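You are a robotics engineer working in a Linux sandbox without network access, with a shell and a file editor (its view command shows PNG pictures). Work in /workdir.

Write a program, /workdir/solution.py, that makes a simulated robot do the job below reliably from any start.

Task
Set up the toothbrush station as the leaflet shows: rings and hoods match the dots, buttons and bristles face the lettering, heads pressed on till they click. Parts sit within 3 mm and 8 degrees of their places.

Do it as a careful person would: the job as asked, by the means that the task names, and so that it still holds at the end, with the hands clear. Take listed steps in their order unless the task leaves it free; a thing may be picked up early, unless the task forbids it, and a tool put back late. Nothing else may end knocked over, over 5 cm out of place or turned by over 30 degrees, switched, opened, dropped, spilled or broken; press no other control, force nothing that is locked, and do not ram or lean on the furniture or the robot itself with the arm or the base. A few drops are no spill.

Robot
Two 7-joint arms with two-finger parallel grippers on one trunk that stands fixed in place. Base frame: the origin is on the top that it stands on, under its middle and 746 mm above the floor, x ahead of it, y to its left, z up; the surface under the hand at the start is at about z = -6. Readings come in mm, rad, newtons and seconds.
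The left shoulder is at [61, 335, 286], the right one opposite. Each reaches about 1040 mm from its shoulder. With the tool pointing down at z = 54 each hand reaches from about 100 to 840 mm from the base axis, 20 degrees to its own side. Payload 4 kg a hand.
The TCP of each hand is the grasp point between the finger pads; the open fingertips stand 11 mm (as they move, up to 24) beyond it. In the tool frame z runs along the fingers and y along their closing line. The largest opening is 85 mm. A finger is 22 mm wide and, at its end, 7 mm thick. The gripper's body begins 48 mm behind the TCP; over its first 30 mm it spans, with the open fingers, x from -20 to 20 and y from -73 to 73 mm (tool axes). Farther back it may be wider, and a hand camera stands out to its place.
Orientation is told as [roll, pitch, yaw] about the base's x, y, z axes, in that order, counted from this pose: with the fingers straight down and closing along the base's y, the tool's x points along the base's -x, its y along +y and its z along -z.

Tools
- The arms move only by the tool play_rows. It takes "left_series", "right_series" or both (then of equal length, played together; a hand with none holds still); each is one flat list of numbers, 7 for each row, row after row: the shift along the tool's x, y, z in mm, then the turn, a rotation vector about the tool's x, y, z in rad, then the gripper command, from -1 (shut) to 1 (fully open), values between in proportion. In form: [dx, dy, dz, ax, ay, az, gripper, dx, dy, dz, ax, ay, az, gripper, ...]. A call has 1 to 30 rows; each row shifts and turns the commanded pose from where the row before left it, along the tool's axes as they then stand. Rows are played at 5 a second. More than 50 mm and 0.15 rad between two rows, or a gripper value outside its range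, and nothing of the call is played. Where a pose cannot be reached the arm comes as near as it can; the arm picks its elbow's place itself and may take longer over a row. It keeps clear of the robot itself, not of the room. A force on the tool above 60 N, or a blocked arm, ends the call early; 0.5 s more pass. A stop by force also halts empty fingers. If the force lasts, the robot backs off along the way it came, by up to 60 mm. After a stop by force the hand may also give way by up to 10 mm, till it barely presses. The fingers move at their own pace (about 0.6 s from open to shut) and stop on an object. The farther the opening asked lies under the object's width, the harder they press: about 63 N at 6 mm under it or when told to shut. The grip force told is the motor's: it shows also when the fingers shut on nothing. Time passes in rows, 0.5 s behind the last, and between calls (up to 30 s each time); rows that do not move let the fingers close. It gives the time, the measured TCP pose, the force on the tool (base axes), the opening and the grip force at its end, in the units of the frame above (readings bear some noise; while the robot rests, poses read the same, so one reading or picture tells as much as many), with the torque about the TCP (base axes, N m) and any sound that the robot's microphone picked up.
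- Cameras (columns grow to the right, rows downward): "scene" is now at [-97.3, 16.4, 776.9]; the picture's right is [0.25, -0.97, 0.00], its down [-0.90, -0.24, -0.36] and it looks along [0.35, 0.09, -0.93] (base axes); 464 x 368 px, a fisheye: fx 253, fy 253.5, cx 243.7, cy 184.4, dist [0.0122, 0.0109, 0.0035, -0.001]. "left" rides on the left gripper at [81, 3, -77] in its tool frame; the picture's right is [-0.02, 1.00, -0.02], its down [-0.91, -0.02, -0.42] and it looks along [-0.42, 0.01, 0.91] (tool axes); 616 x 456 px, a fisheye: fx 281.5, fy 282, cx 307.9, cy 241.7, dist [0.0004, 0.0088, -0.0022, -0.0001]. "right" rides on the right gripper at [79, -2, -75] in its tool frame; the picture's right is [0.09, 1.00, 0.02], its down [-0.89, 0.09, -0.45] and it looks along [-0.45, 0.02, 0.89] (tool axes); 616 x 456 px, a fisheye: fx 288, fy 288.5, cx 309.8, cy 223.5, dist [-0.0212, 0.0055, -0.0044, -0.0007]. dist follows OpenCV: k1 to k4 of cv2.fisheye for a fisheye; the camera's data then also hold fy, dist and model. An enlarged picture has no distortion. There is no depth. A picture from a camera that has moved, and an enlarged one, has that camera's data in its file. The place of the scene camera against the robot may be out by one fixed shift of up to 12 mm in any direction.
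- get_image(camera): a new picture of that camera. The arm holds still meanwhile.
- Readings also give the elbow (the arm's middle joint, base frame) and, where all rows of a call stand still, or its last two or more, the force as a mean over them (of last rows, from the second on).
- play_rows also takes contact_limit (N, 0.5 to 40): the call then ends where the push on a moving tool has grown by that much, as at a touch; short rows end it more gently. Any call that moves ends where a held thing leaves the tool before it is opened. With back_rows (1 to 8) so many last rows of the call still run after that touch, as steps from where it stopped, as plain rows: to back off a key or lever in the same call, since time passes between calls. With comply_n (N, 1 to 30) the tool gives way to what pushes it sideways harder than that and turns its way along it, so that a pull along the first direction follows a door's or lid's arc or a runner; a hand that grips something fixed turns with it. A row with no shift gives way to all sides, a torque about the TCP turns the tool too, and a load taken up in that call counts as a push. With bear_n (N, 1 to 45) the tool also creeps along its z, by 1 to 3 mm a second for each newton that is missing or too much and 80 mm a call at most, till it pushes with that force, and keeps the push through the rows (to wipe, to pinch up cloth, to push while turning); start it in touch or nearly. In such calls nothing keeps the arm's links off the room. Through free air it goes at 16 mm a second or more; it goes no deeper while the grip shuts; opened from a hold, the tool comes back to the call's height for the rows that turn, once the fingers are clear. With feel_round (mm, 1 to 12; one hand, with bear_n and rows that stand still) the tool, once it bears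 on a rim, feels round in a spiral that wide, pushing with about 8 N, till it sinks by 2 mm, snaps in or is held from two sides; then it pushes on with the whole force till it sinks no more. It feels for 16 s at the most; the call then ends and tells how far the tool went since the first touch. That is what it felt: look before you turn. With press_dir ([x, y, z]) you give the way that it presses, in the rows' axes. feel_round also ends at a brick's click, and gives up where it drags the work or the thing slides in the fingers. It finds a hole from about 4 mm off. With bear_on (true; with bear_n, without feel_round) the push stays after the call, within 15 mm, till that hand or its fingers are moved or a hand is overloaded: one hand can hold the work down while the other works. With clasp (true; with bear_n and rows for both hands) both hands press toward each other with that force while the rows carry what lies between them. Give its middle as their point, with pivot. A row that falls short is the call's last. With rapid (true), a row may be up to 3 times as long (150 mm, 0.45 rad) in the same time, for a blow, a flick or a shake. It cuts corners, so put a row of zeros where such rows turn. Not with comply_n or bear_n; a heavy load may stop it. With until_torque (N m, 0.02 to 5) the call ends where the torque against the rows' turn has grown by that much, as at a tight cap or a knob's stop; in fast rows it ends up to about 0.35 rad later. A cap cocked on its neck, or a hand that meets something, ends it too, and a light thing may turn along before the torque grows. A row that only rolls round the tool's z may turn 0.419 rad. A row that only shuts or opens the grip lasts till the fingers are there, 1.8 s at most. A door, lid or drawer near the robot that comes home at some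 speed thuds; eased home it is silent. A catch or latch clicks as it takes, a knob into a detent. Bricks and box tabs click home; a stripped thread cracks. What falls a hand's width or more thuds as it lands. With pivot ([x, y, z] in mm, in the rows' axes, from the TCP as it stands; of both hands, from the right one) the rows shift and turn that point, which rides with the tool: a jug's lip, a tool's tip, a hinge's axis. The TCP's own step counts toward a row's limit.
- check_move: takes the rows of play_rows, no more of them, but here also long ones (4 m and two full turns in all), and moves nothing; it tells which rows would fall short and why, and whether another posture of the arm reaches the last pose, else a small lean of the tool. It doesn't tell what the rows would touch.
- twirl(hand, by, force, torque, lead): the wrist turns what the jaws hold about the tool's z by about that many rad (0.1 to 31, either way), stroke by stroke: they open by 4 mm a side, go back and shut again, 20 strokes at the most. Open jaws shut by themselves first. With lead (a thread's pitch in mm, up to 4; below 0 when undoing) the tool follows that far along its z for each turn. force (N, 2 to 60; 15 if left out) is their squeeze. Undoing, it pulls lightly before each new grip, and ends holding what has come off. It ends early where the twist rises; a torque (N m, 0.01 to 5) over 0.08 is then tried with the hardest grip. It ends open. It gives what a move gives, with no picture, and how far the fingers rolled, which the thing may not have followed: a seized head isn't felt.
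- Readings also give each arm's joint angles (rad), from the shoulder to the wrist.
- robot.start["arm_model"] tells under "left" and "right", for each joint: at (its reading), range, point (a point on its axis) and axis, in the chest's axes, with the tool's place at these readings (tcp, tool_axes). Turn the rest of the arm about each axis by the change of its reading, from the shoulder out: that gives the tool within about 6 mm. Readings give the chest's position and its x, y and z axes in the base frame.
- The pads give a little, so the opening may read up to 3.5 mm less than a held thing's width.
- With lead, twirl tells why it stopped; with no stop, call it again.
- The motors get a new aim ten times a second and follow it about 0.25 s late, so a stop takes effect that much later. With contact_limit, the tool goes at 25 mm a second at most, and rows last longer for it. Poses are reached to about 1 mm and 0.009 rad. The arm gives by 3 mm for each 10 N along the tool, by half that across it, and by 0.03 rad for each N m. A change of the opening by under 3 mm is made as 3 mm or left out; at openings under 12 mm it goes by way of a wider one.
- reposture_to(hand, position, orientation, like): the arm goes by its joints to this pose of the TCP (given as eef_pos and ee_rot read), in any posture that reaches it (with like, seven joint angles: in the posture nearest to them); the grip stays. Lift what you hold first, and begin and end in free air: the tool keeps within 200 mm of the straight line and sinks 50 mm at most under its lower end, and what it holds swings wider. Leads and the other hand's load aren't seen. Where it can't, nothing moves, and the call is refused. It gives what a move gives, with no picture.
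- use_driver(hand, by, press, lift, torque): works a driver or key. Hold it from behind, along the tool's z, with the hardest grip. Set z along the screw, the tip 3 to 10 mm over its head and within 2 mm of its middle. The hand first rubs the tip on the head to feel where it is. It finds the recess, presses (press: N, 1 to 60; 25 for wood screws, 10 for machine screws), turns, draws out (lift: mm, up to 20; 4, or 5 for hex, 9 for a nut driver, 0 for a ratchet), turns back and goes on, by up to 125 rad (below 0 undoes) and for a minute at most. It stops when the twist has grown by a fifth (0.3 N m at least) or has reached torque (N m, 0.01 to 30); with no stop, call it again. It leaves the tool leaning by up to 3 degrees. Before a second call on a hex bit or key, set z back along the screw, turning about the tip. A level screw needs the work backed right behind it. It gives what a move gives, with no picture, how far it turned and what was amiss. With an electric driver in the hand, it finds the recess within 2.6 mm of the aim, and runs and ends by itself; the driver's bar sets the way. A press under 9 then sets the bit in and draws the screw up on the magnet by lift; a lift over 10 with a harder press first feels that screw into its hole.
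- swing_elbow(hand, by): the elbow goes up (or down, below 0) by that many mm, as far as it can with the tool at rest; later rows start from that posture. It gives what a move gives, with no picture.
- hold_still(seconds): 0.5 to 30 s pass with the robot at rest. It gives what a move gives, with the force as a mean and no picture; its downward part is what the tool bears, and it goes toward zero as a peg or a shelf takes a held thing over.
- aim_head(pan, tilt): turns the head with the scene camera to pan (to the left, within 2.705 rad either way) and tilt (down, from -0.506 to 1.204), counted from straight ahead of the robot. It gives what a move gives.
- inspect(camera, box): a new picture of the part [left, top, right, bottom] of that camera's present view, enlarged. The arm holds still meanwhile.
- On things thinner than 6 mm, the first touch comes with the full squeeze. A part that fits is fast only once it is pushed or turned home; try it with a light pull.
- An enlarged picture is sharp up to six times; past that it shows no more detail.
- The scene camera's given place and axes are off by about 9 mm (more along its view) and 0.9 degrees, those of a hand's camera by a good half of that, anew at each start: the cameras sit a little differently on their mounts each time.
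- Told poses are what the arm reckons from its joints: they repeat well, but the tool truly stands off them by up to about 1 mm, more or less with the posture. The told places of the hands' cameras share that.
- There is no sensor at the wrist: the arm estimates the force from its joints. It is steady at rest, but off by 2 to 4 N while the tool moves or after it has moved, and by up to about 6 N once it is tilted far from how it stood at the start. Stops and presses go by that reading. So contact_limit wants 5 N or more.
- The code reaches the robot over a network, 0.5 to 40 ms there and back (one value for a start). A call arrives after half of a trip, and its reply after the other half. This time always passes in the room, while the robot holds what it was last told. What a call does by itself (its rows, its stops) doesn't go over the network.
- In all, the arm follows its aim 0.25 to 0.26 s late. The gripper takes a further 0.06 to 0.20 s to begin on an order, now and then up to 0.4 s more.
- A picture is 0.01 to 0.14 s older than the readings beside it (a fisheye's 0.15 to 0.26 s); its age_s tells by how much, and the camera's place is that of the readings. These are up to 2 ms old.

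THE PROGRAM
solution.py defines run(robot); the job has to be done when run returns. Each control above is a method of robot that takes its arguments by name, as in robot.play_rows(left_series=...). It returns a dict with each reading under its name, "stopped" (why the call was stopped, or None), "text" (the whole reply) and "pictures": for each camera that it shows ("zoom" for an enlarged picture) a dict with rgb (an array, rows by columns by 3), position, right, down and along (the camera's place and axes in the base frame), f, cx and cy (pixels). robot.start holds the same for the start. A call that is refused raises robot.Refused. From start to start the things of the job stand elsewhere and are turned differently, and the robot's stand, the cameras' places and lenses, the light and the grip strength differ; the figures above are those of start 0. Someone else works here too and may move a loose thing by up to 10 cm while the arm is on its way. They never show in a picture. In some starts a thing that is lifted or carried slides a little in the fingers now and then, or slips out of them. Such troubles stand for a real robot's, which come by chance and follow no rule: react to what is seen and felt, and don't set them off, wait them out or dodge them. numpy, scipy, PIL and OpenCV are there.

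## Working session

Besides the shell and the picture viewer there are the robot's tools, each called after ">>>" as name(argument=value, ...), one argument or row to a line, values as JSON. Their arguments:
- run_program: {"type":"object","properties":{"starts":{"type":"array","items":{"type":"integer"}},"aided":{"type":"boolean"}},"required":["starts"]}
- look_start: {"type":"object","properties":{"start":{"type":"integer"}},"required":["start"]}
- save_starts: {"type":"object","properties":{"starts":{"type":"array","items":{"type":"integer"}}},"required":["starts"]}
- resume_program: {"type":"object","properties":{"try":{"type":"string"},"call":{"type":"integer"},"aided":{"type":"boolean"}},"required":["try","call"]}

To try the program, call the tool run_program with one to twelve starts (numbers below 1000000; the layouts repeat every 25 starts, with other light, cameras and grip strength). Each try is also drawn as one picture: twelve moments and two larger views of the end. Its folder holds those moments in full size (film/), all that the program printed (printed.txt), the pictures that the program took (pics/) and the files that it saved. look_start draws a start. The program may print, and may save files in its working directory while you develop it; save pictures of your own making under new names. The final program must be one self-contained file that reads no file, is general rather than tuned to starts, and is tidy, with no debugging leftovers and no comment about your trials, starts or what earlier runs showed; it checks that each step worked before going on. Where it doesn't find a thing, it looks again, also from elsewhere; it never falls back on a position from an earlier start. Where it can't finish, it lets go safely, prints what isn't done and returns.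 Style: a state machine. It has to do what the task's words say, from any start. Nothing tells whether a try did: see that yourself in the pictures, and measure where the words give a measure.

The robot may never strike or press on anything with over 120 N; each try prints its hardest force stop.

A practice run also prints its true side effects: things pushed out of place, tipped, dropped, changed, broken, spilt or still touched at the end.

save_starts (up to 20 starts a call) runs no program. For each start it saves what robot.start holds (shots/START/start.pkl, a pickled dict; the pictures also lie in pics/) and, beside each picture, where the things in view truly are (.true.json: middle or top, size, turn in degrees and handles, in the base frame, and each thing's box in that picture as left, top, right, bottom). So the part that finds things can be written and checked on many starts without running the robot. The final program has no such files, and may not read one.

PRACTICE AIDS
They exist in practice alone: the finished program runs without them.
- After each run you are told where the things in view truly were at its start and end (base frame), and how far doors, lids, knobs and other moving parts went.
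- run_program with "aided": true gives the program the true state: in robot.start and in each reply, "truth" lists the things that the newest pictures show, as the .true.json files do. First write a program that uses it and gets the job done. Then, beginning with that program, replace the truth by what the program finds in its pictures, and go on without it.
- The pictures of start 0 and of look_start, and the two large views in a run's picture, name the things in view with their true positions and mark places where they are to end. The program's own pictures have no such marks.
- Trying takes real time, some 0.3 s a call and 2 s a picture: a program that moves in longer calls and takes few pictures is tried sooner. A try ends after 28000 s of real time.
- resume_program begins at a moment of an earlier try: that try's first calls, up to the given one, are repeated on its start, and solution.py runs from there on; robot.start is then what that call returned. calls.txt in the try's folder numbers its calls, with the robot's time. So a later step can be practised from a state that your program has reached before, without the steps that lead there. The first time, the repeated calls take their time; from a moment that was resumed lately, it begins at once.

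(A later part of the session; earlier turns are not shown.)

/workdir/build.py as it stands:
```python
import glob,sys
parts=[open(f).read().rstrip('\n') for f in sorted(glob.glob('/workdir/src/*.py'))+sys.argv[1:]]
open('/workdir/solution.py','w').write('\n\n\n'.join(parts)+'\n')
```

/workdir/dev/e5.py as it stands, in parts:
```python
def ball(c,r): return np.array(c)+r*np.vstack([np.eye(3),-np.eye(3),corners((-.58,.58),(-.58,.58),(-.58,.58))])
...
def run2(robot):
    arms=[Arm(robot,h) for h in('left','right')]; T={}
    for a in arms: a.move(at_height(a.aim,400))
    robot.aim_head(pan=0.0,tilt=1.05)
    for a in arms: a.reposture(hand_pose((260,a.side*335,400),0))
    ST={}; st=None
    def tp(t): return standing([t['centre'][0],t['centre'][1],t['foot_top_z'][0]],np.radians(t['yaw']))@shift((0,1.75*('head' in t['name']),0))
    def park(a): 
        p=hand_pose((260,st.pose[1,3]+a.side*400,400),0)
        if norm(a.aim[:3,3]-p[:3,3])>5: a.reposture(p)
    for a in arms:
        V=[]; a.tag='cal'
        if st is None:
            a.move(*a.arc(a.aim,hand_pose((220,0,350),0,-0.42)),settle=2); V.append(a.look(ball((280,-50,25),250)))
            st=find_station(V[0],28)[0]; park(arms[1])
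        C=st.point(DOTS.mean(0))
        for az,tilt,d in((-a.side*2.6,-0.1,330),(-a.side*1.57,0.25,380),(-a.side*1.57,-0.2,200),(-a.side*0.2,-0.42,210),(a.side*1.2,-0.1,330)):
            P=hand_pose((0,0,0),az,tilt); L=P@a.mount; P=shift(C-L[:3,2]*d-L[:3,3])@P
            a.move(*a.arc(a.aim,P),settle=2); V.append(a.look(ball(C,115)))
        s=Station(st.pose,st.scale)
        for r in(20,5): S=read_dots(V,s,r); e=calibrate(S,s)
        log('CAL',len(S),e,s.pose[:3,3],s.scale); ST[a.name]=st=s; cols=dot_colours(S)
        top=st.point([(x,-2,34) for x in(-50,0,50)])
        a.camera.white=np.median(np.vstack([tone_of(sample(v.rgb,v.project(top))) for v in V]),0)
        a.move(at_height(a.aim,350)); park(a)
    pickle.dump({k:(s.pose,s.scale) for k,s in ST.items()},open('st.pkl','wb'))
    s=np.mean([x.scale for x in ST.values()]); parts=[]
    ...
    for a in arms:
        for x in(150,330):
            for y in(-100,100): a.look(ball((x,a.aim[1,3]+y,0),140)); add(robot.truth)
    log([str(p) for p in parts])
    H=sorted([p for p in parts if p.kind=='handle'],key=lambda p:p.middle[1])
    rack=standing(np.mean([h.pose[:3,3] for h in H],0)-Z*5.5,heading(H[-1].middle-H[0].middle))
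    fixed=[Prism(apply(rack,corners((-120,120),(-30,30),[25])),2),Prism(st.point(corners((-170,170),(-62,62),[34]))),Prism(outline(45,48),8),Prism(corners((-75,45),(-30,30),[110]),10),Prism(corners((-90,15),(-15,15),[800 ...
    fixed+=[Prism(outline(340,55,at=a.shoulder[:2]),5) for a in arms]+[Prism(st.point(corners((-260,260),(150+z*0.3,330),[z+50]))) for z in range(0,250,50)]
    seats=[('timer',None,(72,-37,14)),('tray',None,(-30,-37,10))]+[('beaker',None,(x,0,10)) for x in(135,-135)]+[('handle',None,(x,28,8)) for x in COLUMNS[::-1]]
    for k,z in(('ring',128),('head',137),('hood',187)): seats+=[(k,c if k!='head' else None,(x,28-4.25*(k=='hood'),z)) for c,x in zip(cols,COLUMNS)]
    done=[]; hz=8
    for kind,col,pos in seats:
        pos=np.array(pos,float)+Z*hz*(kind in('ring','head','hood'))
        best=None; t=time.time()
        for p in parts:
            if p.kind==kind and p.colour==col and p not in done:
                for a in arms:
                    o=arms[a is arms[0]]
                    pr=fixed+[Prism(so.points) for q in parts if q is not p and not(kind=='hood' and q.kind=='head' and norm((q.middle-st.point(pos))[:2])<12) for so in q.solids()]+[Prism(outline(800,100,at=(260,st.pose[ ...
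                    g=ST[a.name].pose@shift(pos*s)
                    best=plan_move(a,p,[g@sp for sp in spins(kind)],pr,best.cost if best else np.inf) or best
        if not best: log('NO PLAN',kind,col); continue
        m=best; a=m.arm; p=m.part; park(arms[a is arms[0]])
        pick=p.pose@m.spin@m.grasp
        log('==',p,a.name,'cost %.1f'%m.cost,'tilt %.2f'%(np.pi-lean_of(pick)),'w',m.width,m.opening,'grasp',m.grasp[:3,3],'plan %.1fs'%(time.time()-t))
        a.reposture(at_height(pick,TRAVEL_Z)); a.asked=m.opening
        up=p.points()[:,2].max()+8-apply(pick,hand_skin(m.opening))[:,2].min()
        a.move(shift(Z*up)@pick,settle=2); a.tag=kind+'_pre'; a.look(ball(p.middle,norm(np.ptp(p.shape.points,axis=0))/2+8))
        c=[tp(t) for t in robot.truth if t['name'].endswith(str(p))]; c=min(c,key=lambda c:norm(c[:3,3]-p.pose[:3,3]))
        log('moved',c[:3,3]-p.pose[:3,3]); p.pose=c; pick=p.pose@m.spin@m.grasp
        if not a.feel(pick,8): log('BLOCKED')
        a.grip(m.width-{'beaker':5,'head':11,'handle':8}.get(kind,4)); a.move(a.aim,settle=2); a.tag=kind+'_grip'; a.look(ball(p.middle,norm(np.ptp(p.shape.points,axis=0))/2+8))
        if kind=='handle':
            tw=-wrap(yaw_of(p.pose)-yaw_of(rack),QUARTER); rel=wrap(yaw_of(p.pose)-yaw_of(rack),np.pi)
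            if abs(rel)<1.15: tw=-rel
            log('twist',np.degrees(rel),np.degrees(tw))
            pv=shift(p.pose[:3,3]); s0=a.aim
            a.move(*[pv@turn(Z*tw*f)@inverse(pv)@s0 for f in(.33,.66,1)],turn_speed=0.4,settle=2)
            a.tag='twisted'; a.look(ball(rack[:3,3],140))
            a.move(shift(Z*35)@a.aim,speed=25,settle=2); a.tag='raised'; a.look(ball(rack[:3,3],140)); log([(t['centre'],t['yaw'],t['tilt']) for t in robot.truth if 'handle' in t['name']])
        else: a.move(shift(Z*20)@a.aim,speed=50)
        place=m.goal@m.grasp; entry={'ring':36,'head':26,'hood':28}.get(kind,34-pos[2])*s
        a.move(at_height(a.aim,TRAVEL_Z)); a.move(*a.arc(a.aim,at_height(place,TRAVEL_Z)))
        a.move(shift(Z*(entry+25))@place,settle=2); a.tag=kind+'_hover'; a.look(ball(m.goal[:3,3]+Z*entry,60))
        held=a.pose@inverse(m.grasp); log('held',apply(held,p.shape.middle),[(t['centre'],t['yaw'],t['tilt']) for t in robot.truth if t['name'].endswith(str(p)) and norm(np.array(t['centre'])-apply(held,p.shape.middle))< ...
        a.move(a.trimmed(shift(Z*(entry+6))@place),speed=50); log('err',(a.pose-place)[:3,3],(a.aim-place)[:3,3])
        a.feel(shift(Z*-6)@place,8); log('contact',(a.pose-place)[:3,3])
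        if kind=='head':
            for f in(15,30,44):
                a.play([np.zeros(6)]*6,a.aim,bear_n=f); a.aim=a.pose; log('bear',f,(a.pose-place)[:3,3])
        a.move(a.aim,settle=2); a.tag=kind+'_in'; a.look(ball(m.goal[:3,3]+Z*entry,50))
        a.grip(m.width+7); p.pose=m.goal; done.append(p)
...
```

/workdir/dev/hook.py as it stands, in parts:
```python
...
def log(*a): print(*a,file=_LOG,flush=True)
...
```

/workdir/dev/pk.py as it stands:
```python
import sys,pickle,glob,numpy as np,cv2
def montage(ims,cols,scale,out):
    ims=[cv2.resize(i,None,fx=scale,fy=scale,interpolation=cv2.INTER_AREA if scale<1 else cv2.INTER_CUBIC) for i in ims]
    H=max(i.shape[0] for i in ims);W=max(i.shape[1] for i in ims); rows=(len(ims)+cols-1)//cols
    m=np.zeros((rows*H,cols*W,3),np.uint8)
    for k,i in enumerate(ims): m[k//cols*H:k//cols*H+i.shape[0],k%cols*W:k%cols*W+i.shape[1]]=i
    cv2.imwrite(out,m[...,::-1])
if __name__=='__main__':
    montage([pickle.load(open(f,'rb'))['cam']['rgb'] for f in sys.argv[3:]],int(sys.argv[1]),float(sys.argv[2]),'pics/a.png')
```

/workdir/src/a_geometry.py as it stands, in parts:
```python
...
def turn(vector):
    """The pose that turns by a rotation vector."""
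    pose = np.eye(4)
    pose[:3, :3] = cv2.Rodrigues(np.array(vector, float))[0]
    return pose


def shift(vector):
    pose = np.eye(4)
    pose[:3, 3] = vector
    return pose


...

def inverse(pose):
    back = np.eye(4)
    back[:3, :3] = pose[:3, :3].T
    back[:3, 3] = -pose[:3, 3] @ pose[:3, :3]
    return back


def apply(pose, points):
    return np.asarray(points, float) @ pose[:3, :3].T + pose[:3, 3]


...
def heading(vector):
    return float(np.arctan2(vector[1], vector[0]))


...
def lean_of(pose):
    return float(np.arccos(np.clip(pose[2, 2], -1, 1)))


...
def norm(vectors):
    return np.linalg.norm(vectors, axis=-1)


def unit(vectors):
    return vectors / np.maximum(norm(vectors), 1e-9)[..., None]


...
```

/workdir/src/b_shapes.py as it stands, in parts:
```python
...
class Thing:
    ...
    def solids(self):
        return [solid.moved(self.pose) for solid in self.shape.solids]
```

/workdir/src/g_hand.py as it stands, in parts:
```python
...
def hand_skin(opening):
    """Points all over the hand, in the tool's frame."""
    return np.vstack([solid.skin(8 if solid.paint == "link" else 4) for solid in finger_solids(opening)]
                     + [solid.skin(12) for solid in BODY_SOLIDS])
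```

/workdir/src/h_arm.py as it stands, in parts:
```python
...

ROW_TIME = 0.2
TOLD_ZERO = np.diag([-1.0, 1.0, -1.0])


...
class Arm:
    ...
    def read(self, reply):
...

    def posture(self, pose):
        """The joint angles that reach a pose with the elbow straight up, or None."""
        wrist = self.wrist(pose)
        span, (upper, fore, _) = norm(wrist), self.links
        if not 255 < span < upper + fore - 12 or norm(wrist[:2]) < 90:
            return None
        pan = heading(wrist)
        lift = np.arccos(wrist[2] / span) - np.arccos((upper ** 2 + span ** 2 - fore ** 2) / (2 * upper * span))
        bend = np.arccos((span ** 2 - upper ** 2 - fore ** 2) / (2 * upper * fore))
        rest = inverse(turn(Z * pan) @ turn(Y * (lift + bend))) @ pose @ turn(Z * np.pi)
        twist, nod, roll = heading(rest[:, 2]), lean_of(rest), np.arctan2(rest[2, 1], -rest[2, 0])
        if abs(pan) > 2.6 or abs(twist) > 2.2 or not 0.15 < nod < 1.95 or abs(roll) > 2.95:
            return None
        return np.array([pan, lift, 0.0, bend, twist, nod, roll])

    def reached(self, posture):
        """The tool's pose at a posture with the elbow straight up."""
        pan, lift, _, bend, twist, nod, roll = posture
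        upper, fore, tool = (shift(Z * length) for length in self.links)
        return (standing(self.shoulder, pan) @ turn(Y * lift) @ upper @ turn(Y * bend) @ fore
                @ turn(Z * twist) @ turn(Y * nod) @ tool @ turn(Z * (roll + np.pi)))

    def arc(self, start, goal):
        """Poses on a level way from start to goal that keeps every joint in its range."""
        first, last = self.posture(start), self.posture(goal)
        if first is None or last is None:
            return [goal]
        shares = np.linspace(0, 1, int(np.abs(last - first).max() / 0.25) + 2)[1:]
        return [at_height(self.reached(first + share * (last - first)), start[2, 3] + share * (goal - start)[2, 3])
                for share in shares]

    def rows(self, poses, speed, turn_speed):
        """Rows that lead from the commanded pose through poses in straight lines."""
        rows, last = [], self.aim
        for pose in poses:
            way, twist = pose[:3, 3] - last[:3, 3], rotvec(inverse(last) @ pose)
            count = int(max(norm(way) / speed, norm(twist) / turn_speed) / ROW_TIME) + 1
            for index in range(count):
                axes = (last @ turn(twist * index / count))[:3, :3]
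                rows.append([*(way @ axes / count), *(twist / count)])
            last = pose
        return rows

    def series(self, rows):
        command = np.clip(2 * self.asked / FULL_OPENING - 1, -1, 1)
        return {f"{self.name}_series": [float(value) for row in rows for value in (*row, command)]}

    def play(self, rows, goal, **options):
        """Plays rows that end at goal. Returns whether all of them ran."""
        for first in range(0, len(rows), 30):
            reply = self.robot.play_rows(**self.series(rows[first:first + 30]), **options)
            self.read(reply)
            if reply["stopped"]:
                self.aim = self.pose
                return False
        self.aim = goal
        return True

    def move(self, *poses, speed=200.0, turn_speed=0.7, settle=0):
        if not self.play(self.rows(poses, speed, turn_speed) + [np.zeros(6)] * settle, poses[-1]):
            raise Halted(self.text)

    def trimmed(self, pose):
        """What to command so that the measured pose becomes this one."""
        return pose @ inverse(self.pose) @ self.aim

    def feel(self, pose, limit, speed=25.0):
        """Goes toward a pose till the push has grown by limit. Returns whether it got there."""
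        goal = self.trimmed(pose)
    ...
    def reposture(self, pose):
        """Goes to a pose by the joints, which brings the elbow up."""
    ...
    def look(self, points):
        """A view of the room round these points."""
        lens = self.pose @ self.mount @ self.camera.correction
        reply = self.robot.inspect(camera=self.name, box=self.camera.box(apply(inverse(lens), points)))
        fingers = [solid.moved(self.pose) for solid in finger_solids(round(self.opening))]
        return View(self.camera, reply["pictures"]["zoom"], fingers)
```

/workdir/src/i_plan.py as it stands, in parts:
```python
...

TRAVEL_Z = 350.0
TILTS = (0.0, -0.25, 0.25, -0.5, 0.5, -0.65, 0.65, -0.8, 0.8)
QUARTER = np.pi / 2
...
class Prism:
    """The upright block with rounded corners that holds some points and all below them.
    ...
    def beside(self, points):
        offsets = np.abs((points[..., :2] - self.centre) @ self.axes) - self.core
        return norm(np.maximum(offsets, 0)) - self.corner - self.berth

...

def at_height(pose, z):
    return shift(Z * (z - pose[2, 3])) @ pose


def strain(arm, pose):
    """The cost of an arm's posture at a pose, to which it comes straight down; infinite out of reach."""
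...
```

>>> run_program(
  starts=[0,1,2,3,27,5],
  aided=true,
)

```text
start 0: the program ran to its end; ended at 14 s after 10 calls; force stops 0; side effects: none; picture: runs/009_start0/film.png
truly, at the start (base frame, mm): toothbrush handle middle [209.0, 358.0, 83.0], turned -160.0 degrees; red ring middle [340.0, -335.0, 9.0], turned -38.0 degrees; red hood middle [236.0, -459.0, 9.0], turned 20.0 degrees; toothbrush handle middle [197.0, 301.0, 83.0], turned -134.0 degrees; yellow ring middle [325.0, -243.0, -1.0], turned -124.0 degrees; yellow hood middle [392.0, -116.0, 9.0], turned -3.0 degrees; toothbrush handle middle [185.0, 245.0, 83.0], turned 80.0 degrees; green ring middle [553.0, -370.0, -1.0], turned 92.0 degrees; green hood middle [377.0, -485.0, 19.0], turned 141.0 degrees; toothbrush handle middle [173.0, 189.0, 83.0], turned 46.0 degrees; blue ring middle [174.0, -69.0, -1.0], turned -101.0 degrees; blue hood middle [148.0, -384.0, 9.0], turned 66.0 degrees; rinsing beaker middle [390.0, 494.0, 35.0], turned 147.0 degrees; rinsing beaker middle [364.0, 268.0, 35.0], turned -56.0 degrees; floss tray middle [20.0, -139.0, 12.0], turned 104.0 degrees; sand timer middle [437.0, 9.0, 31.0], turned -126.0 degrees
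truly, at the end (base frame, mm): toothbrush handle middle [209.0, 358.0, 83.0], turned -160.0 degrees; red ring middle [340.0, -335.0, 9.0], turned -38.0 degrees; red hood middle [236.0, -459.0, 9.0], turned 20.0 degrees; toothbrush handle middle [197.0, 301.0, 83.0], turned -134.0 degrees; yellow ring middle [325.0, -243.0, -1.0], turned -124.0 degrees; yellow hood middle [392.0, -116.0, 9.0], turned -3.0 degrees; toothbrush handle middle [185.0, 245.0, 83.0], turned 80.0 degrees; green ring middle [553.0, -370.0, -1.0], turned 92.0 degrees; green hood middle [377.0, -485.0, 19.0], turned 141.0 degrees; toothbrush handle middle [173.0, 189.0, 83.0], turned 46.0 degrees; blue ring middle [174.0, -69.0, -1.0], turned -101.0 degrees; blue hood middle [148.0, -384.0, 9.0], turned 66.0 degrees; rinsing beaker middle [390.0, 494.0, 35.0], turned 147.0 degrees; rinsing beaker middle [364.0, 268.0, 35.0], turned -56.0 degrees; floss tray middle [20.0, -139.0, 12.0], turned 104.0 degrees; sand timer middle [437.0, 9.0, 31.0], turned -126.0 degrees

start 1: the program ran to its end; ended at 14 s after 10 calls; force stops 0; side effects: none; picture: runs/009_start1/film.png
truly, at the start (base frame, mm): toothbrush handle middle [320.0, 260.0, 85.0], turned 82.0 degrees; red ring middle [362.0, -560.0, 2.0], turned -165.0 degrees; red hood middle [388.0, -364.0, 12.0], turned 164.0 degrees; toothbrush handle middle [312.0, 204.0, 85.0], turned 28.0 degrees; yellow hood middle [151.0, -524.0, 23.0], turned -131.0 degrees; toothbrush handle middle [305.0, 148.0, 85.0], turned -5.0 degrees; green ring middle [56.0, -476.0, 2.0], turned 131.0 degrees; green hood middle [389.0, -228.0, 12.0], turned -145.0 degrees; toothbrush handle middle [297.0, 92.0, 85.0], turned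 82.0 degrees; blue ring middle [394.0, -425.0, 2.0], turned -150.0 degrees; blue hood middle [199.0, -358.0, 12.0], turned 49.0 degrees; rinsing beaker middle [437.0, 271.0, 37.0], turned -148.0 degrees; rinsing beaker middle [390.0, 73.0, 37.0], turned -105.0 degrees; floss tray middle [409.0, -485.0, 15.0], turned -158.0 degrees; sand timer middle [411.0, 176.0, 34.0], turned -159.0 degrees; brush head middle [277.0, -417.0, 47.0], turned -78.0 degrees
truly, at the end (base frame, mm): toothbrush handle middle [320.0, 260.0, 85.0], turned 82.0 degrees; red ring middle [362.0, -560.0, 2.0], turned -165.0 degrees; red hood middle [388.0, -364.0, 12.0], turned 164.0 degrees; toothbrush handle middle [312.0, 204.0, 85.0], turned 28.0 degrees; yellow hood middle [151.0, -524.0, 23.0], turned -131.0 degrees; toothbrush handle middle [305.0, 148.0, 85.0], turned -5.0 degrees; green ring middle [56.0, -476.0, 2.0], turned 131.0 degrees; green hood middle [389.0, -228.0, 12.0], turned -145.0 degrees; toothbrush handle middle [297.0, 92.0, 85.0], turned 82.0 degrees; blue ring middle [394.0, -425.0, 2.0], turned -150.0 degrees; blue hood middle [199.0, -358.0, 12.0], turned 49.0 degrees; rinsing beaker middle [437.0, 271.0, 37.0], turned -148.0 degrees; rinsing beaker middle [390.0, 73.0, 37.0], turned -105.0 degrees; floss tray middle [409.0, -485.0, 15.0], turned -158.0 degrees; sand timer middle [411.0, 176.0, 34.0], turned -159.0 degrees; brush head middle [277.0, -417.0, 47.0], turned -78.0 degrees

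start 2: the program ran to its end; ended at 14 s after 10 calls; force stops 0; side effects: none; picture: runs/009_start2/film.png
truly, at the start (base frame, mm): toothbrush handle middle [304.0, 289.0, 74.0], turned 81.0 degrees; red ring middle [331.0, -489.0, -6.0], turned -156.0 degrees; red hood middle [204.0, -540.0, 4.0], turned 17.0 degrees; toothbrush handle middle [293.0, 236.0, 74.0], turned 137.0 degrees; yellow ring middle [411.0, -443.0, -6.0], turned 136.0 degrees; yellow hood middle [74.0, -473.0, 4.0], turned -148.0 degrees; toothbrush handle middle [282.0, 183.0, 74.0], turned -90.0 degrees; green ring middle [195.0, -445.0, 4.0], turned 46.0 degrees; green hood middle [188.0, -486.0, 14.0], turned 91.0 degrees; toothbrush handle middle [271.0, 130.0, 74.0], turned -153.0 degrees; blue ring middle [361.0, -181.0, -6.0], turned -76.0 degrees; blue hood middle [356.0, -272.0, 4.0], turned -108.0 degrees; rinsing beaker middle [431.0, 212.0, 28.0], turned 45.0 degrees; rinsing beaker middle [402.0, 94.0, 28.0], turned 86.0 degrees; floss tray middle [334.0, -402.0, 7.0], turned -109.0 degrees; sand timer middle [115.0, 122.0, 25.0], turned 36.0 degrees
truly, at the end (base frame, mm): toothbrush handle middle [304.0, 289.0, 74.0], turned 81.0 degrees; red ring middle [331.0, -489.0, -6.0], turned -156.0 degrees; red hood middle [204.0, -540.0, 4.0], turned 17.0 degrees; toothbrush handle middle [293.0, 236.0, 74.0], turned 137.0 degrees; yellow ring middle [411.0, -443.0, -6.0], turned 136.0 degrees; yellow hood middle [74.0, -473.0, 4.0], turned -148.0 degrees; toothbrush handle middle [282.0, 183.0, 74.0], turned -90.0 degrees; green ring middle [195.0, -445.0, 4.0], turned 46.0 degrees; green hood middle [188.0, -486.0, 14.0], turned 91.0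 degrees; toothbrush handle middle [271.0, 130.0, 74.0], turned -153.0 degrees; blue ring middle [361.0, -181.0, -6.0], turned -76.0 degrees; blue hood middle [356.0, -272.0, 4.0], turned -108.0 degrees; rinsing beaker middle [431.0, 212.0, 28.0], turned 45.0 degrees; rinsing beaker middle [402.0, 94.0, 28.0], turned 86.0 degrees; floss tray middle [334.0, -402.0, 7.0], turned -109.0 degrees; sand timer middle [115.0, 122.0, 25.0], turned 36.0 degrees

start 3: the program ran to its end; ended at 13 s after 10 calls; force stops 0; side effects: none; picture: runs/009_start3/film.png
truly, at the start (base frame, mm): toothbrush handle middle [270.0, 347.0, 78.0], turned 2.0 degrees; red ring middle [385.0, -374.0, 2.0], turned -33.0 degrees; red hood middle [125.0, -417.0, 11.0], turned -162.0 degrees; toothbrush handle middle [261.0, 296.0, 78.0], turned -14.0 degrees; yellow ring middle [405.0, -512.0, 2.0], turned -131.0 degrees; yellow hood middle [241.0, -332.0, 21.0], turned -86.0 degrees; toothbrush handle middle [252.0, 244.0, 78.0], turned -177.0 degrees; green ring middle [515.0, -394.0, 2.0], turned 11.0 degrees; green hood middle [108.0, -139.0, 11.0], turned 119.0 degrees; toothbrush handle middle [242.0, 193.0, 78.0], turned -19.0 degrees; blue ring middle [323.0, -556.0, 2.0], turned 160.0 degrees; blue hood middle [377.0, -324.0, 11.0], turned -83.0 degrees; rinsing beaker middle [103.0, 224.0, 34.0], turned 131.0 degrees; rinsing beaker middle [351.0, 235.0, 34.0], turned -23.0 degrees; floss tray middle [11.0, -199.0, 14.0], turned -109.0 degrees; sand timer middle [456.0, 294.0, 31.0], turned -102.0 degrees
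truly, at the end (base frame, mm): toothbrush handle middle [270.0, 347.0, 78.0], turned 2.0 degrees; red ring middle [385.0, -374.0, 2.0], turned -33.0 degrees; red hood middle [125.0, -417.0, 11.0], turned -162.0 degrees; toothbrush handle middle [261.0, 296.0, 78.0], turned -14.0 degrees; yellow ring middle [405.0, -512.0, 2.0], turned -131.0 degrees; yellow hood middle [241.0, -332.0, 21.0], turned -86.0 degrees; toothbrush handle middle [252.0, 244.0, 78.0], turned -177.0 degrees; green ring middle [515.0, -394.0, 2.0], turned 11.0 degrees; green hood middle [108.0, -139.0, 11.0], turned 119.0 degrees; toothbrush handle middle [242.0, 193.0, 78.0], turned -19.0 degrees; blue ring middle [323.0, -556.0, 2.0], turned 160.0 degrees; blue hood middle [377.0, -324.0, 11.0], turned -83.0 degrees; rinsing beaker middle [103.0, 224.0, 34.0], turned 131.0 degrees; rinsing beaker middle [351.0, 235.0, 34.0], turned -23.0 degrees; sand timer middle [456.0, 294.0, 31.0], turned -102.0 degrees; brush head middle [275.0, -294.0, 43.0], turned -72.0 degrees

start 27: the program ran to its end; ended at 14 s after 10 calls; force stops 0; side effects: none; picture: runs/009_start27/film.png
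truly, at the start (base frame, mm): toothbrush handle middle [305.0, 289.0, 74.0], turned 81.0 degrees; red ring middle [331.0, -489.0, -6.0], turned -156.0 degrees; red hood middle [203.0, -540.0, 4.0], turned 17.0 degrees; toothbrush handle middle [294.0, 236.0, 74.0], turned 137.0 degrees; yellow ring middle [411.0, -443.0, -6.0], turned 136.0 degrees; yellow hood middle [74.0, -473.0, 4.0], turned -148.0 degrees; toothbrush handle middle [282.0, 183.0, 74.0], turned -90.0 degrees; green ring middle [194.0, -445.0, 4.0], turned 46.0 degrees; green hood middle [188.0, -486.0, 14.0], turned 91.0 degrees; toothbrush handle middle [271.0, 130.0, 74.0], turned -153.0 degrees; blue ring middle [361.0, -181.0, -6.0], turned -76.0 degrees; blue hood middle [355.0, -272.0, 4.0], turned -108.0 degrees; rinsing beaker middle [431.0, 212.0, 28.0], turned 45.0 degrees; rinsing beaker middle [402.0, 94.0, 28.0], turned 86.0 degrees; floss tray middle [334.0, -403.0, 7.0], turned -109.0 degrees; sand timer middle [115.0, 122.0, 25.0], turned 36.0 degrees
truly, at the end (base frame, mm): toothbrush handle middle [305.0, 289.0, 74.0], turned 81.0 degrees; red ring middle [331.0, -489.0, -6.0], turned -156.0 degrees; red hood middle [203.0, -540.0, 4.0], turned 17.0 degrees; toothbrush handle middle [294.0, 236.0, 74.0], turned 137.0 degrees; yellow ring middle [411.0, -443.0, -6.0], turned 136.0 degrees; yellow hood middle [74.0, -473.0, 4.0], turned -148.0 degrees; toothbrush handle middle [282.0, 183.0, 74.0], turned -90.0 degrees; green ring middle [194.0, -445.0, 4.0], turned 46.0 degrees; green hood middle [188.0, -486.0, 14.0], turned 91.0 degrees; toothbrush handle middle [271.0, 130.0, 74.0], turned -153.0 degrees; blue ring middle [361.0, -181.0, -6.0], turned -76.0 degrees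; blue hood middle [355.0, -272.0, 4.0], turned -108.0 degrees; rinsing beaker middle [431.0, 212.0, 28.0], turned 45.0 degrees; rinsing beaker middle [402.0, 94.0, 28.0], turned 86.0 degrees; floss tray middle [334.0, -403.0, 7.0], turned -109.0 degrees; sand timer middle [115.0, 122.0, 25.0], turned 36.0 degrees

start 5: the program ran to its end; ended at 14 s after 10 calls; force stops 0; side effects: none; picture: runs/009_start5/film.png
truly, at the start (base frame, mm): toothbrush handle middle [261.0, 445.0, 76.0], turned 113.0 degrees; red ring middle [430.0, -172.0, -1.0], turned 175.0 degrees; red hood middle [301.0, -441.0, 18.0], turned -30.0 degrees; toothbrush handle middle [268.0, 393.0, 76.0], turned 128.0 degrees; yellow ring middle [303.0, -228.0, 8.0], turned -179.0 degrees; yellow hood middle [212.0, -359.0, 8.0], turned -1.0 degrees; toothbrush handle middle [275.0, 340.0, 76.0], turned 82.0 degrees; green ring middle [191.0, -268.0, -1.0], turned -49.0 degrees; green hood middle [205.0, -457.0, 8.0], turned 105.0 degrees; toothbrush handle middle [282.0, 288.0, 76.0], turned -170.0 degrees; blue ring middle [377.0, -227.0, 8.0], turned -78.0 degrees; blue hood middle [223.0, -235.0, 4.0], turned 133.0 degrees; rinsing beaker middle [433.0, 489.0, 31.0], turned 42.0 degrees; rinsing beaker middle [338.0, 422.0, 31.0], turned -20.0 degrees; floss tray middle [505.0, -220.0, 11.0], turned -101.0 degrees; sand timer middle [179.0, -16.0, 29.0], turned 127.0 degrees
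truly, at the end (base frame, mm): toothbrush handle middle [261.0, 445.0, 76.0], turned 113.0 degrees; red ring middle [430.0, -172.0, -1.0], turned 175.0 degrees; red hood middle [301.0, -441.0, 18.0], turned -30.0 degrees; toothbrush handle middle [268.0, 393.0, 76.0], turned 128.0 degrees; yellow ring middle [303.0, -228.0, 8.0], turned -179.0 degrees; yellow hood middle [212.0, -359.0, 8.0], turned -1.0 degrees; toothbrush handle middle [275.0, 340.0, 76.0], turned 82.0 degrees; green ring middle [191.0, -268.0, -1.0], turned -49.0 degrees; green hood middle [205.0, -457.0, 8.0], turned 105.0 degrees; toothbrush handle middle [282.0, 288.0, 76.0], turned -170.0 degrees; blue ring middle [377.0, -227.0, 8.0], turned -78.0 degrees; blue hood middle [223.0, -235.0, 4.0], turned 133.0 degrees; rinsing beaker middle [433.0, 489.0, 31.0], turned 42.0 degrees; rinsing beaker middle [338.0, 422.0, 31.0], turned -20.0 degrees; floss tray middle [505.0, -220.0, 11.0], turned -101.0 degrees; sand timer middle [179.0, -16.0, 29.0], turned 127.0 degrees
```

```bash
cd /workdir && python dev/pk.py 5 0.75 $(for s in 0 1 2 3 27 5; do for k in 4 1 2 3 5; do echo runs/009_start$s/v00${k}_pano.pkl; done; done)
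```

```text
(no output)
```

View /workdir/pics/a.png

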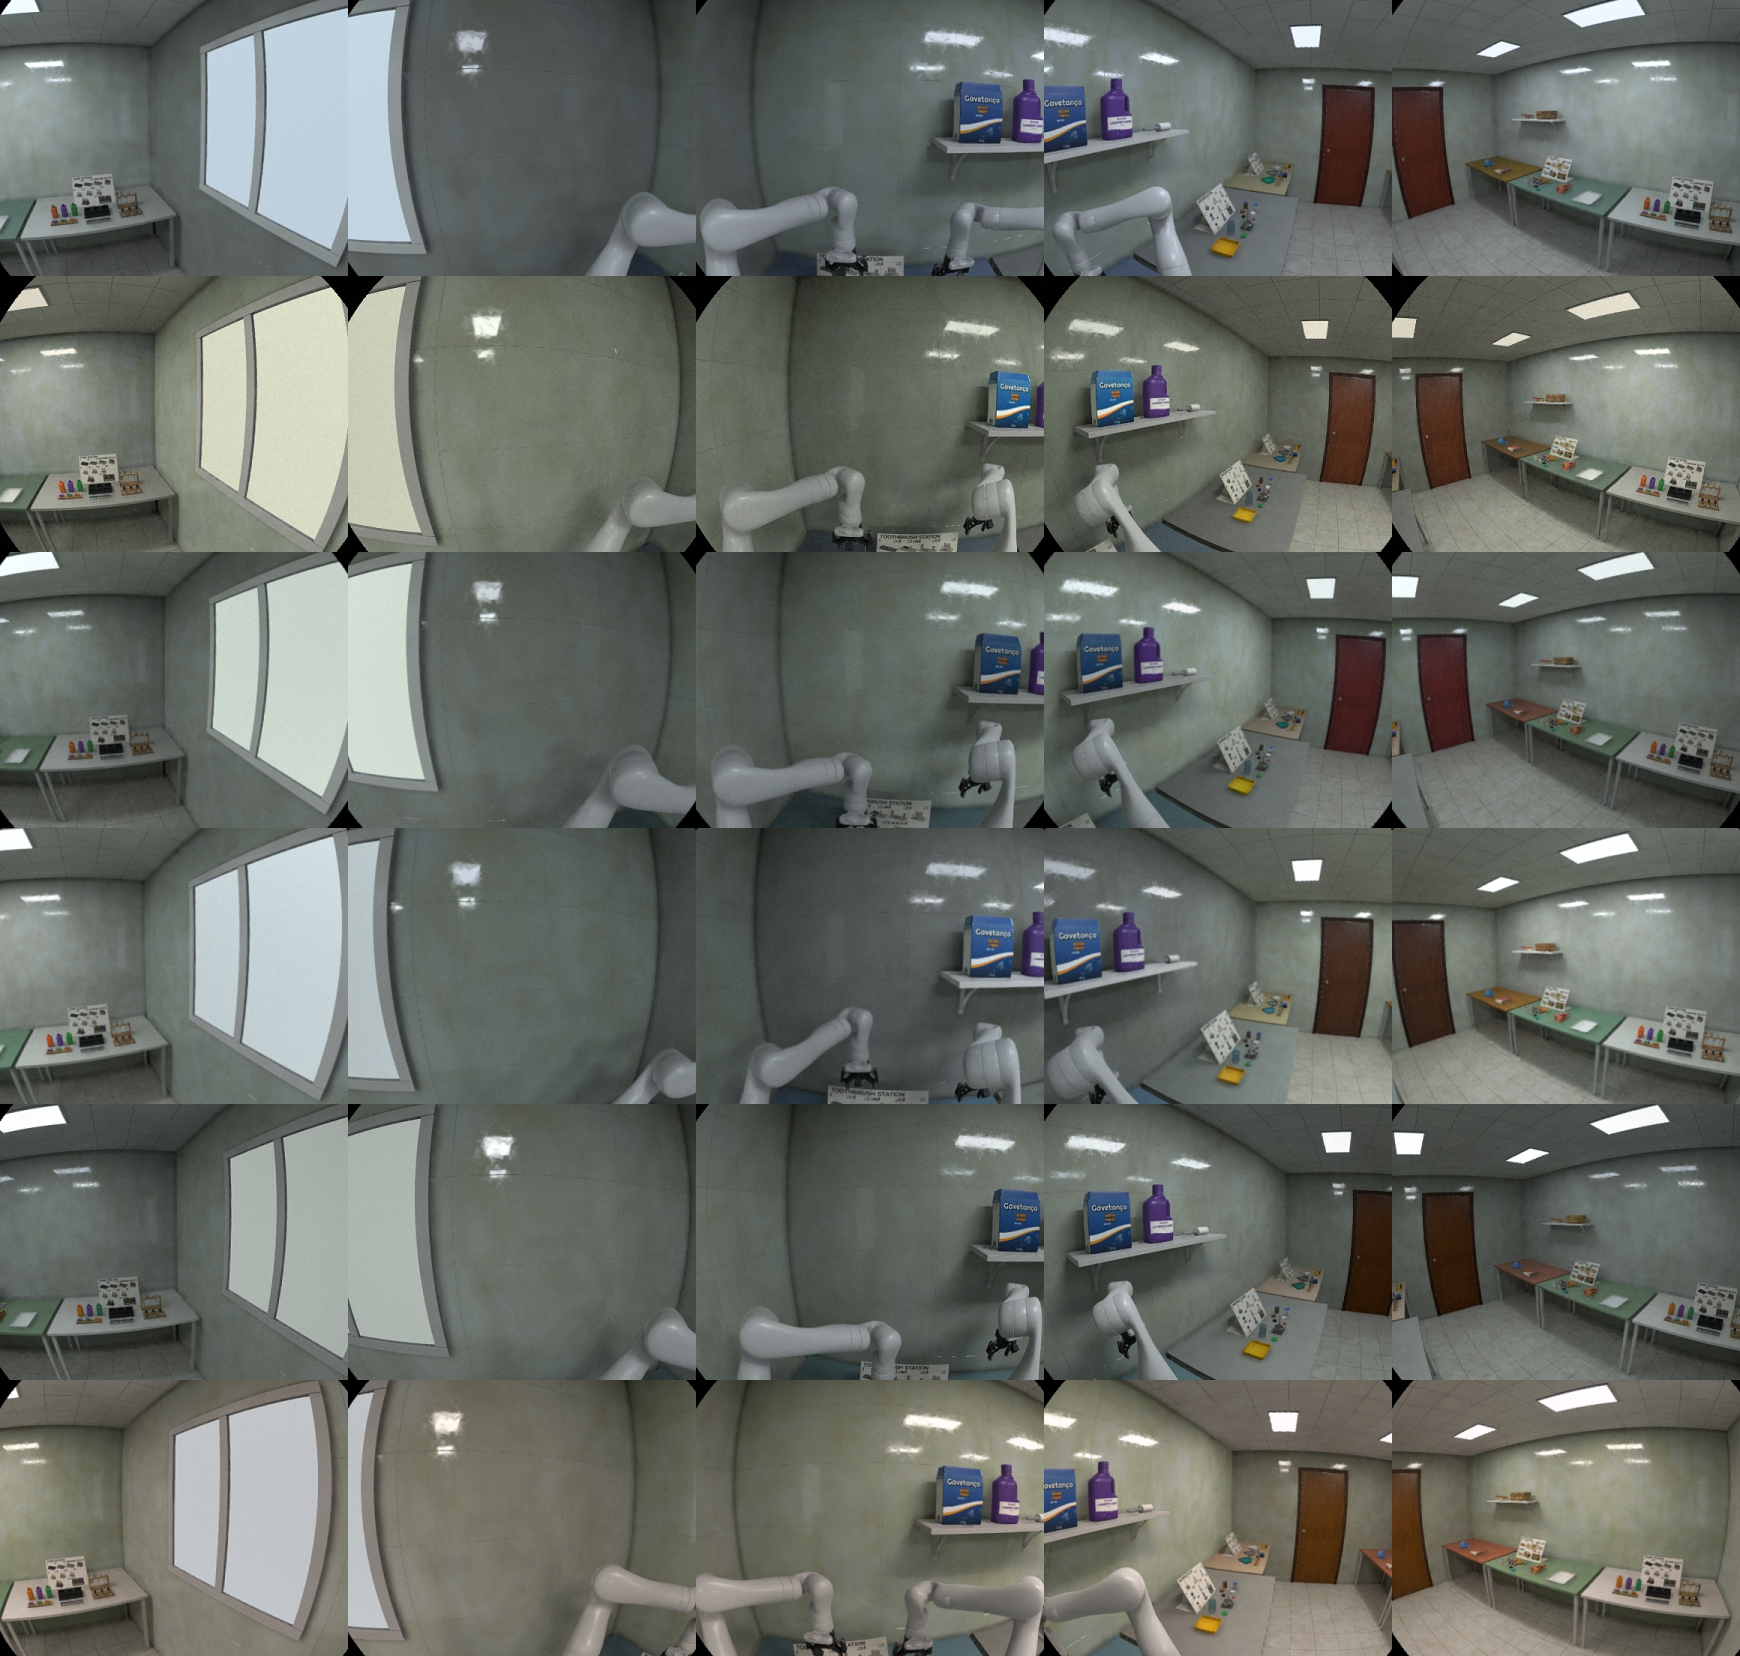

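```bash
cd /workdir && python - <<'E'
p='/workdir/src/h_arm.py'; s=open(p).read()
s=s.replace(s[s.index("    def arc(self"):s.index("    def rows(self")],'''    def arc(self, start, goal):
        """Poses at travel height, from above start to above goal, that keep every joint in its range."""
        start, goal = at_height(start, TRAVEL_Z), at_height(goal, TRAVEL_Z)
        first, last = self.posture(start, strict=False), self.posture(goal, strict=False)
        change = last - first
        way = abs(change[0]) * max(norm(self.wrist(pose)[:2]) for pose in (start, goal))
        count = max(way / 40, norm((goal - start)[:3, 3]) / 35, abs(change[6] - change[0]) / 0.12, abs(change[4]) / 0.12)
        return [at_height(self.reached(posture), TRAVEL_Z) for posture in np.linspace(first, last, int(count) + 2)]

''')
s=s.replace(s[s.index("    def posture(self"):s.index("    def reached(self")],'''    def posture(self, pose, strict=True):
        """The joint angles that reach a pose with the elbow straight up; if strict, None near a limit."""
        wrist = self.wrist(pose)
        upper, fore, _ = self.links
        span, pan = np.clip(norm(wrist), upper - fore + 1, upper + fore - 1), heading(wrist)
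        lift = np.arccos(unit(wrist)[2]) - np.arccos((upper ** 2 + span ** 2 - fore ** 2) / (2 * upper * span))
        bend = np.arccos((span ** 2 - upper ** 2 - fore ** 2) / (2 * upper * fore))
        rest = inverse(turn(Z * pan) @ turn(Y * (lift + bend))) @ pose @ turn(Z * np.pi)
        twist, nod, roll = heading(rest[:, 2]), lean_of(rest), np.arctan2(rest[2, 1], -rest[2, 0])
        within = (norm(wrist[:2]) > 90 and abs(pan) < 2.6 and 0.35 < bend < 2.49 and abs(twist) < 2.2
                  and 0.15 < nod < 1.95 and abs(roll) < 2.95)
        return np.array([pan, lift, 0.0, bend, twist, nod, roll]) if within or not strict else None

''')
s=s.replace(s[s.index("    def play(self"):s.index("    def move(self")],'''    def play(self, rows, goal, **options):
        """Plays rows that end at goal. Returns whether the tool got there."""
        for first in range(0, len(rows), 30):
            reply = self.robot.play_rows(**self.series(rows[first:first + 30]), **options)
            self.read(reply)
            if reply["stopped"] or "out of reach" in self.text:
                self.aim = self.pose
                return False
        arrived = norm((goal - self.pose)[:3, 3]) < 15
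        self.aim = goal if arrived else self.pose
        return arrived

    def can_follow(self, poses):
        """Whether the robot finds every pose of a way within reach and clear of itself."""
        rows = self.rows(poses, np.inf, np.inf)
        try:
            return "every row is in reach" in self.robot.check_move(**self.series(rows))["text"]
        except self.robot.Refused:
            return False

''')
s=s.replace("ROW_TIME = 0.2\n","ROW_TIME = 0.2\nTRAVEL_Z = 330.0\n").replace("speed=200.0, turn_speed=0.7","speed=240.0, turn_speed=0.73")
open(p,'w').write(s)
p='/workdir/src/i_plan.py'; s=open(p).read()
s=s.replace("TRAVEL_Z = 350.0\n","")
s=s.replace('''def at_height(pose, z):
    return shift(Z * (z - pose[2, 3])) @ pose


''','''def route(arm, start, goal, body, prisms, floor):
    """Poses from above start to above goal, just so high that body (tool frame) passes over all things."""
    poses = arm.arc(start, goal)
    heights = []
    for pose in poses:
        points = apply(pose, body)
        rise = floor - points[:, 2].min()
        for prism in prisms:
            rise = max(rise, prism.top + 22 - points[prism.beside(points) < 40, 2].min(initial=np.inf))
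        while rise < 0 and arm.posture(shift(Z * rise) @ pose) is None:
            rise += 15
        heights.append(pose[2, 3] + rise)
    heights[0], heights[-1] = max(heights[0], start[2, 3]), max(heights[-1], goal[2, 3])
    heights = np.minimum(np.maximum.accumulate(heights), np.maximum.accumulate(heights[::-1])[::-1])
    steps = np.arange(len(poses))
    heights = (heights - 25 * np.abs(steps - steps[:, None])).max(1)
    return [at_height(pose, z) for pose, z in zip(poses, heights)]


''')
open(p,'w').write(s)
p='/workdir/src/a_geometry.py'; s=open(p).read()
s=s.replace('''def inverse(pose''','''def at_height(pose, z):
    return shift(Z * (z - pose[2, 3])) @ pose


def inverse(pose''',1); open(p,'w').write(s)
p='/workdir/dev/e5.py'; s=open(p).read()
s=s.replace("a.move(at_height(a.aim,400))","a.move(at_height(a.aim,max(a.aim[2,3],310)),shift(np.array([320,a.side*335,350])-a.aim[:3,3])@a.aim)")
s=s.replace("a.side*335,400)","a.side*335,350)").replace("a.side*400,400)","a.side*400,350)")
s=s.replace("a.move(*a.arc(a.aim,P),settle=2)","a.move(*a.arc(a.aim,P),P,settle=2)")
s=s.replace("    for kind,col,pos in seats:\n","    while seats:\n        seat=seats.pop(0); kind,col,pos=seat\n")
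s=s.replace("        a.reposture(at_height(pick,TRAVEL_Z)); a.asked=m.opening\n","""        low=[q for q in fixed if q.top<300]+[Prism(so.points) for q in parts if q is not p for so in q.solids()]
        if np.abs(a.joints-a.posture(a.aim,False)).max()>0.5: a.reposture(a.aim)
        a.asked=m.opening; R=route(a,a.aim,pick,hand_skin(m.opening)[::3],low+[Prism(p.points())],110); t=time.time(); log('can',a.can_follow(R[::-3][::-1]+[pick]),time.time()-t)
        a.move(*R,settle=2); a.tag=kind+'_far'; a.look(ball(p.middle,110))
""")
s=s.replace("p.pose=c; pick=p.pose@m.spin@m.grasp\n","""d=norm(c[:3,3]-p.pose[:3,3]); p.pose=c; pick=p.pose@m.spin@m.grasp
        if d>4: seats.insert(0,seat); a.move(R[-1]); a.move(*route(a,a.aim,m.goal@m.grasp,hand_skin(m.opening)[::3],low+[Prism(p.points())],110)); a.move(at_height(a.aim,TRAVEL_Z)); continue
""")
s=s.replace("a.move(at_height(a.aim,TRAVEL_Z)); a.move(*a.arc(a.aim,at_height(place,TRAVEL_Z)))","a.move(*route(a,a.aim,place,np.vstack([hand_skin(m.opening)[::3],apply(inverse(m.grasp),p.shape.points)]),low,100))")
s=s.replace("a.move(shift(Z*(entry+25))@place,settle=2)","a.move(shift(Z*(entry+25))@place,speed=100,settle=2)").replace("a.move(shift(Z*up)@pick,settle=2)","a.move(shift(Z*up)@pick,speed=100,settle=2)").replace("(72,-37,14)","(72,-37,12)")
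open(p,'w').write(s)
E
python build.py dev/hook.py dev/e5.py
```

```text
(no output)
```

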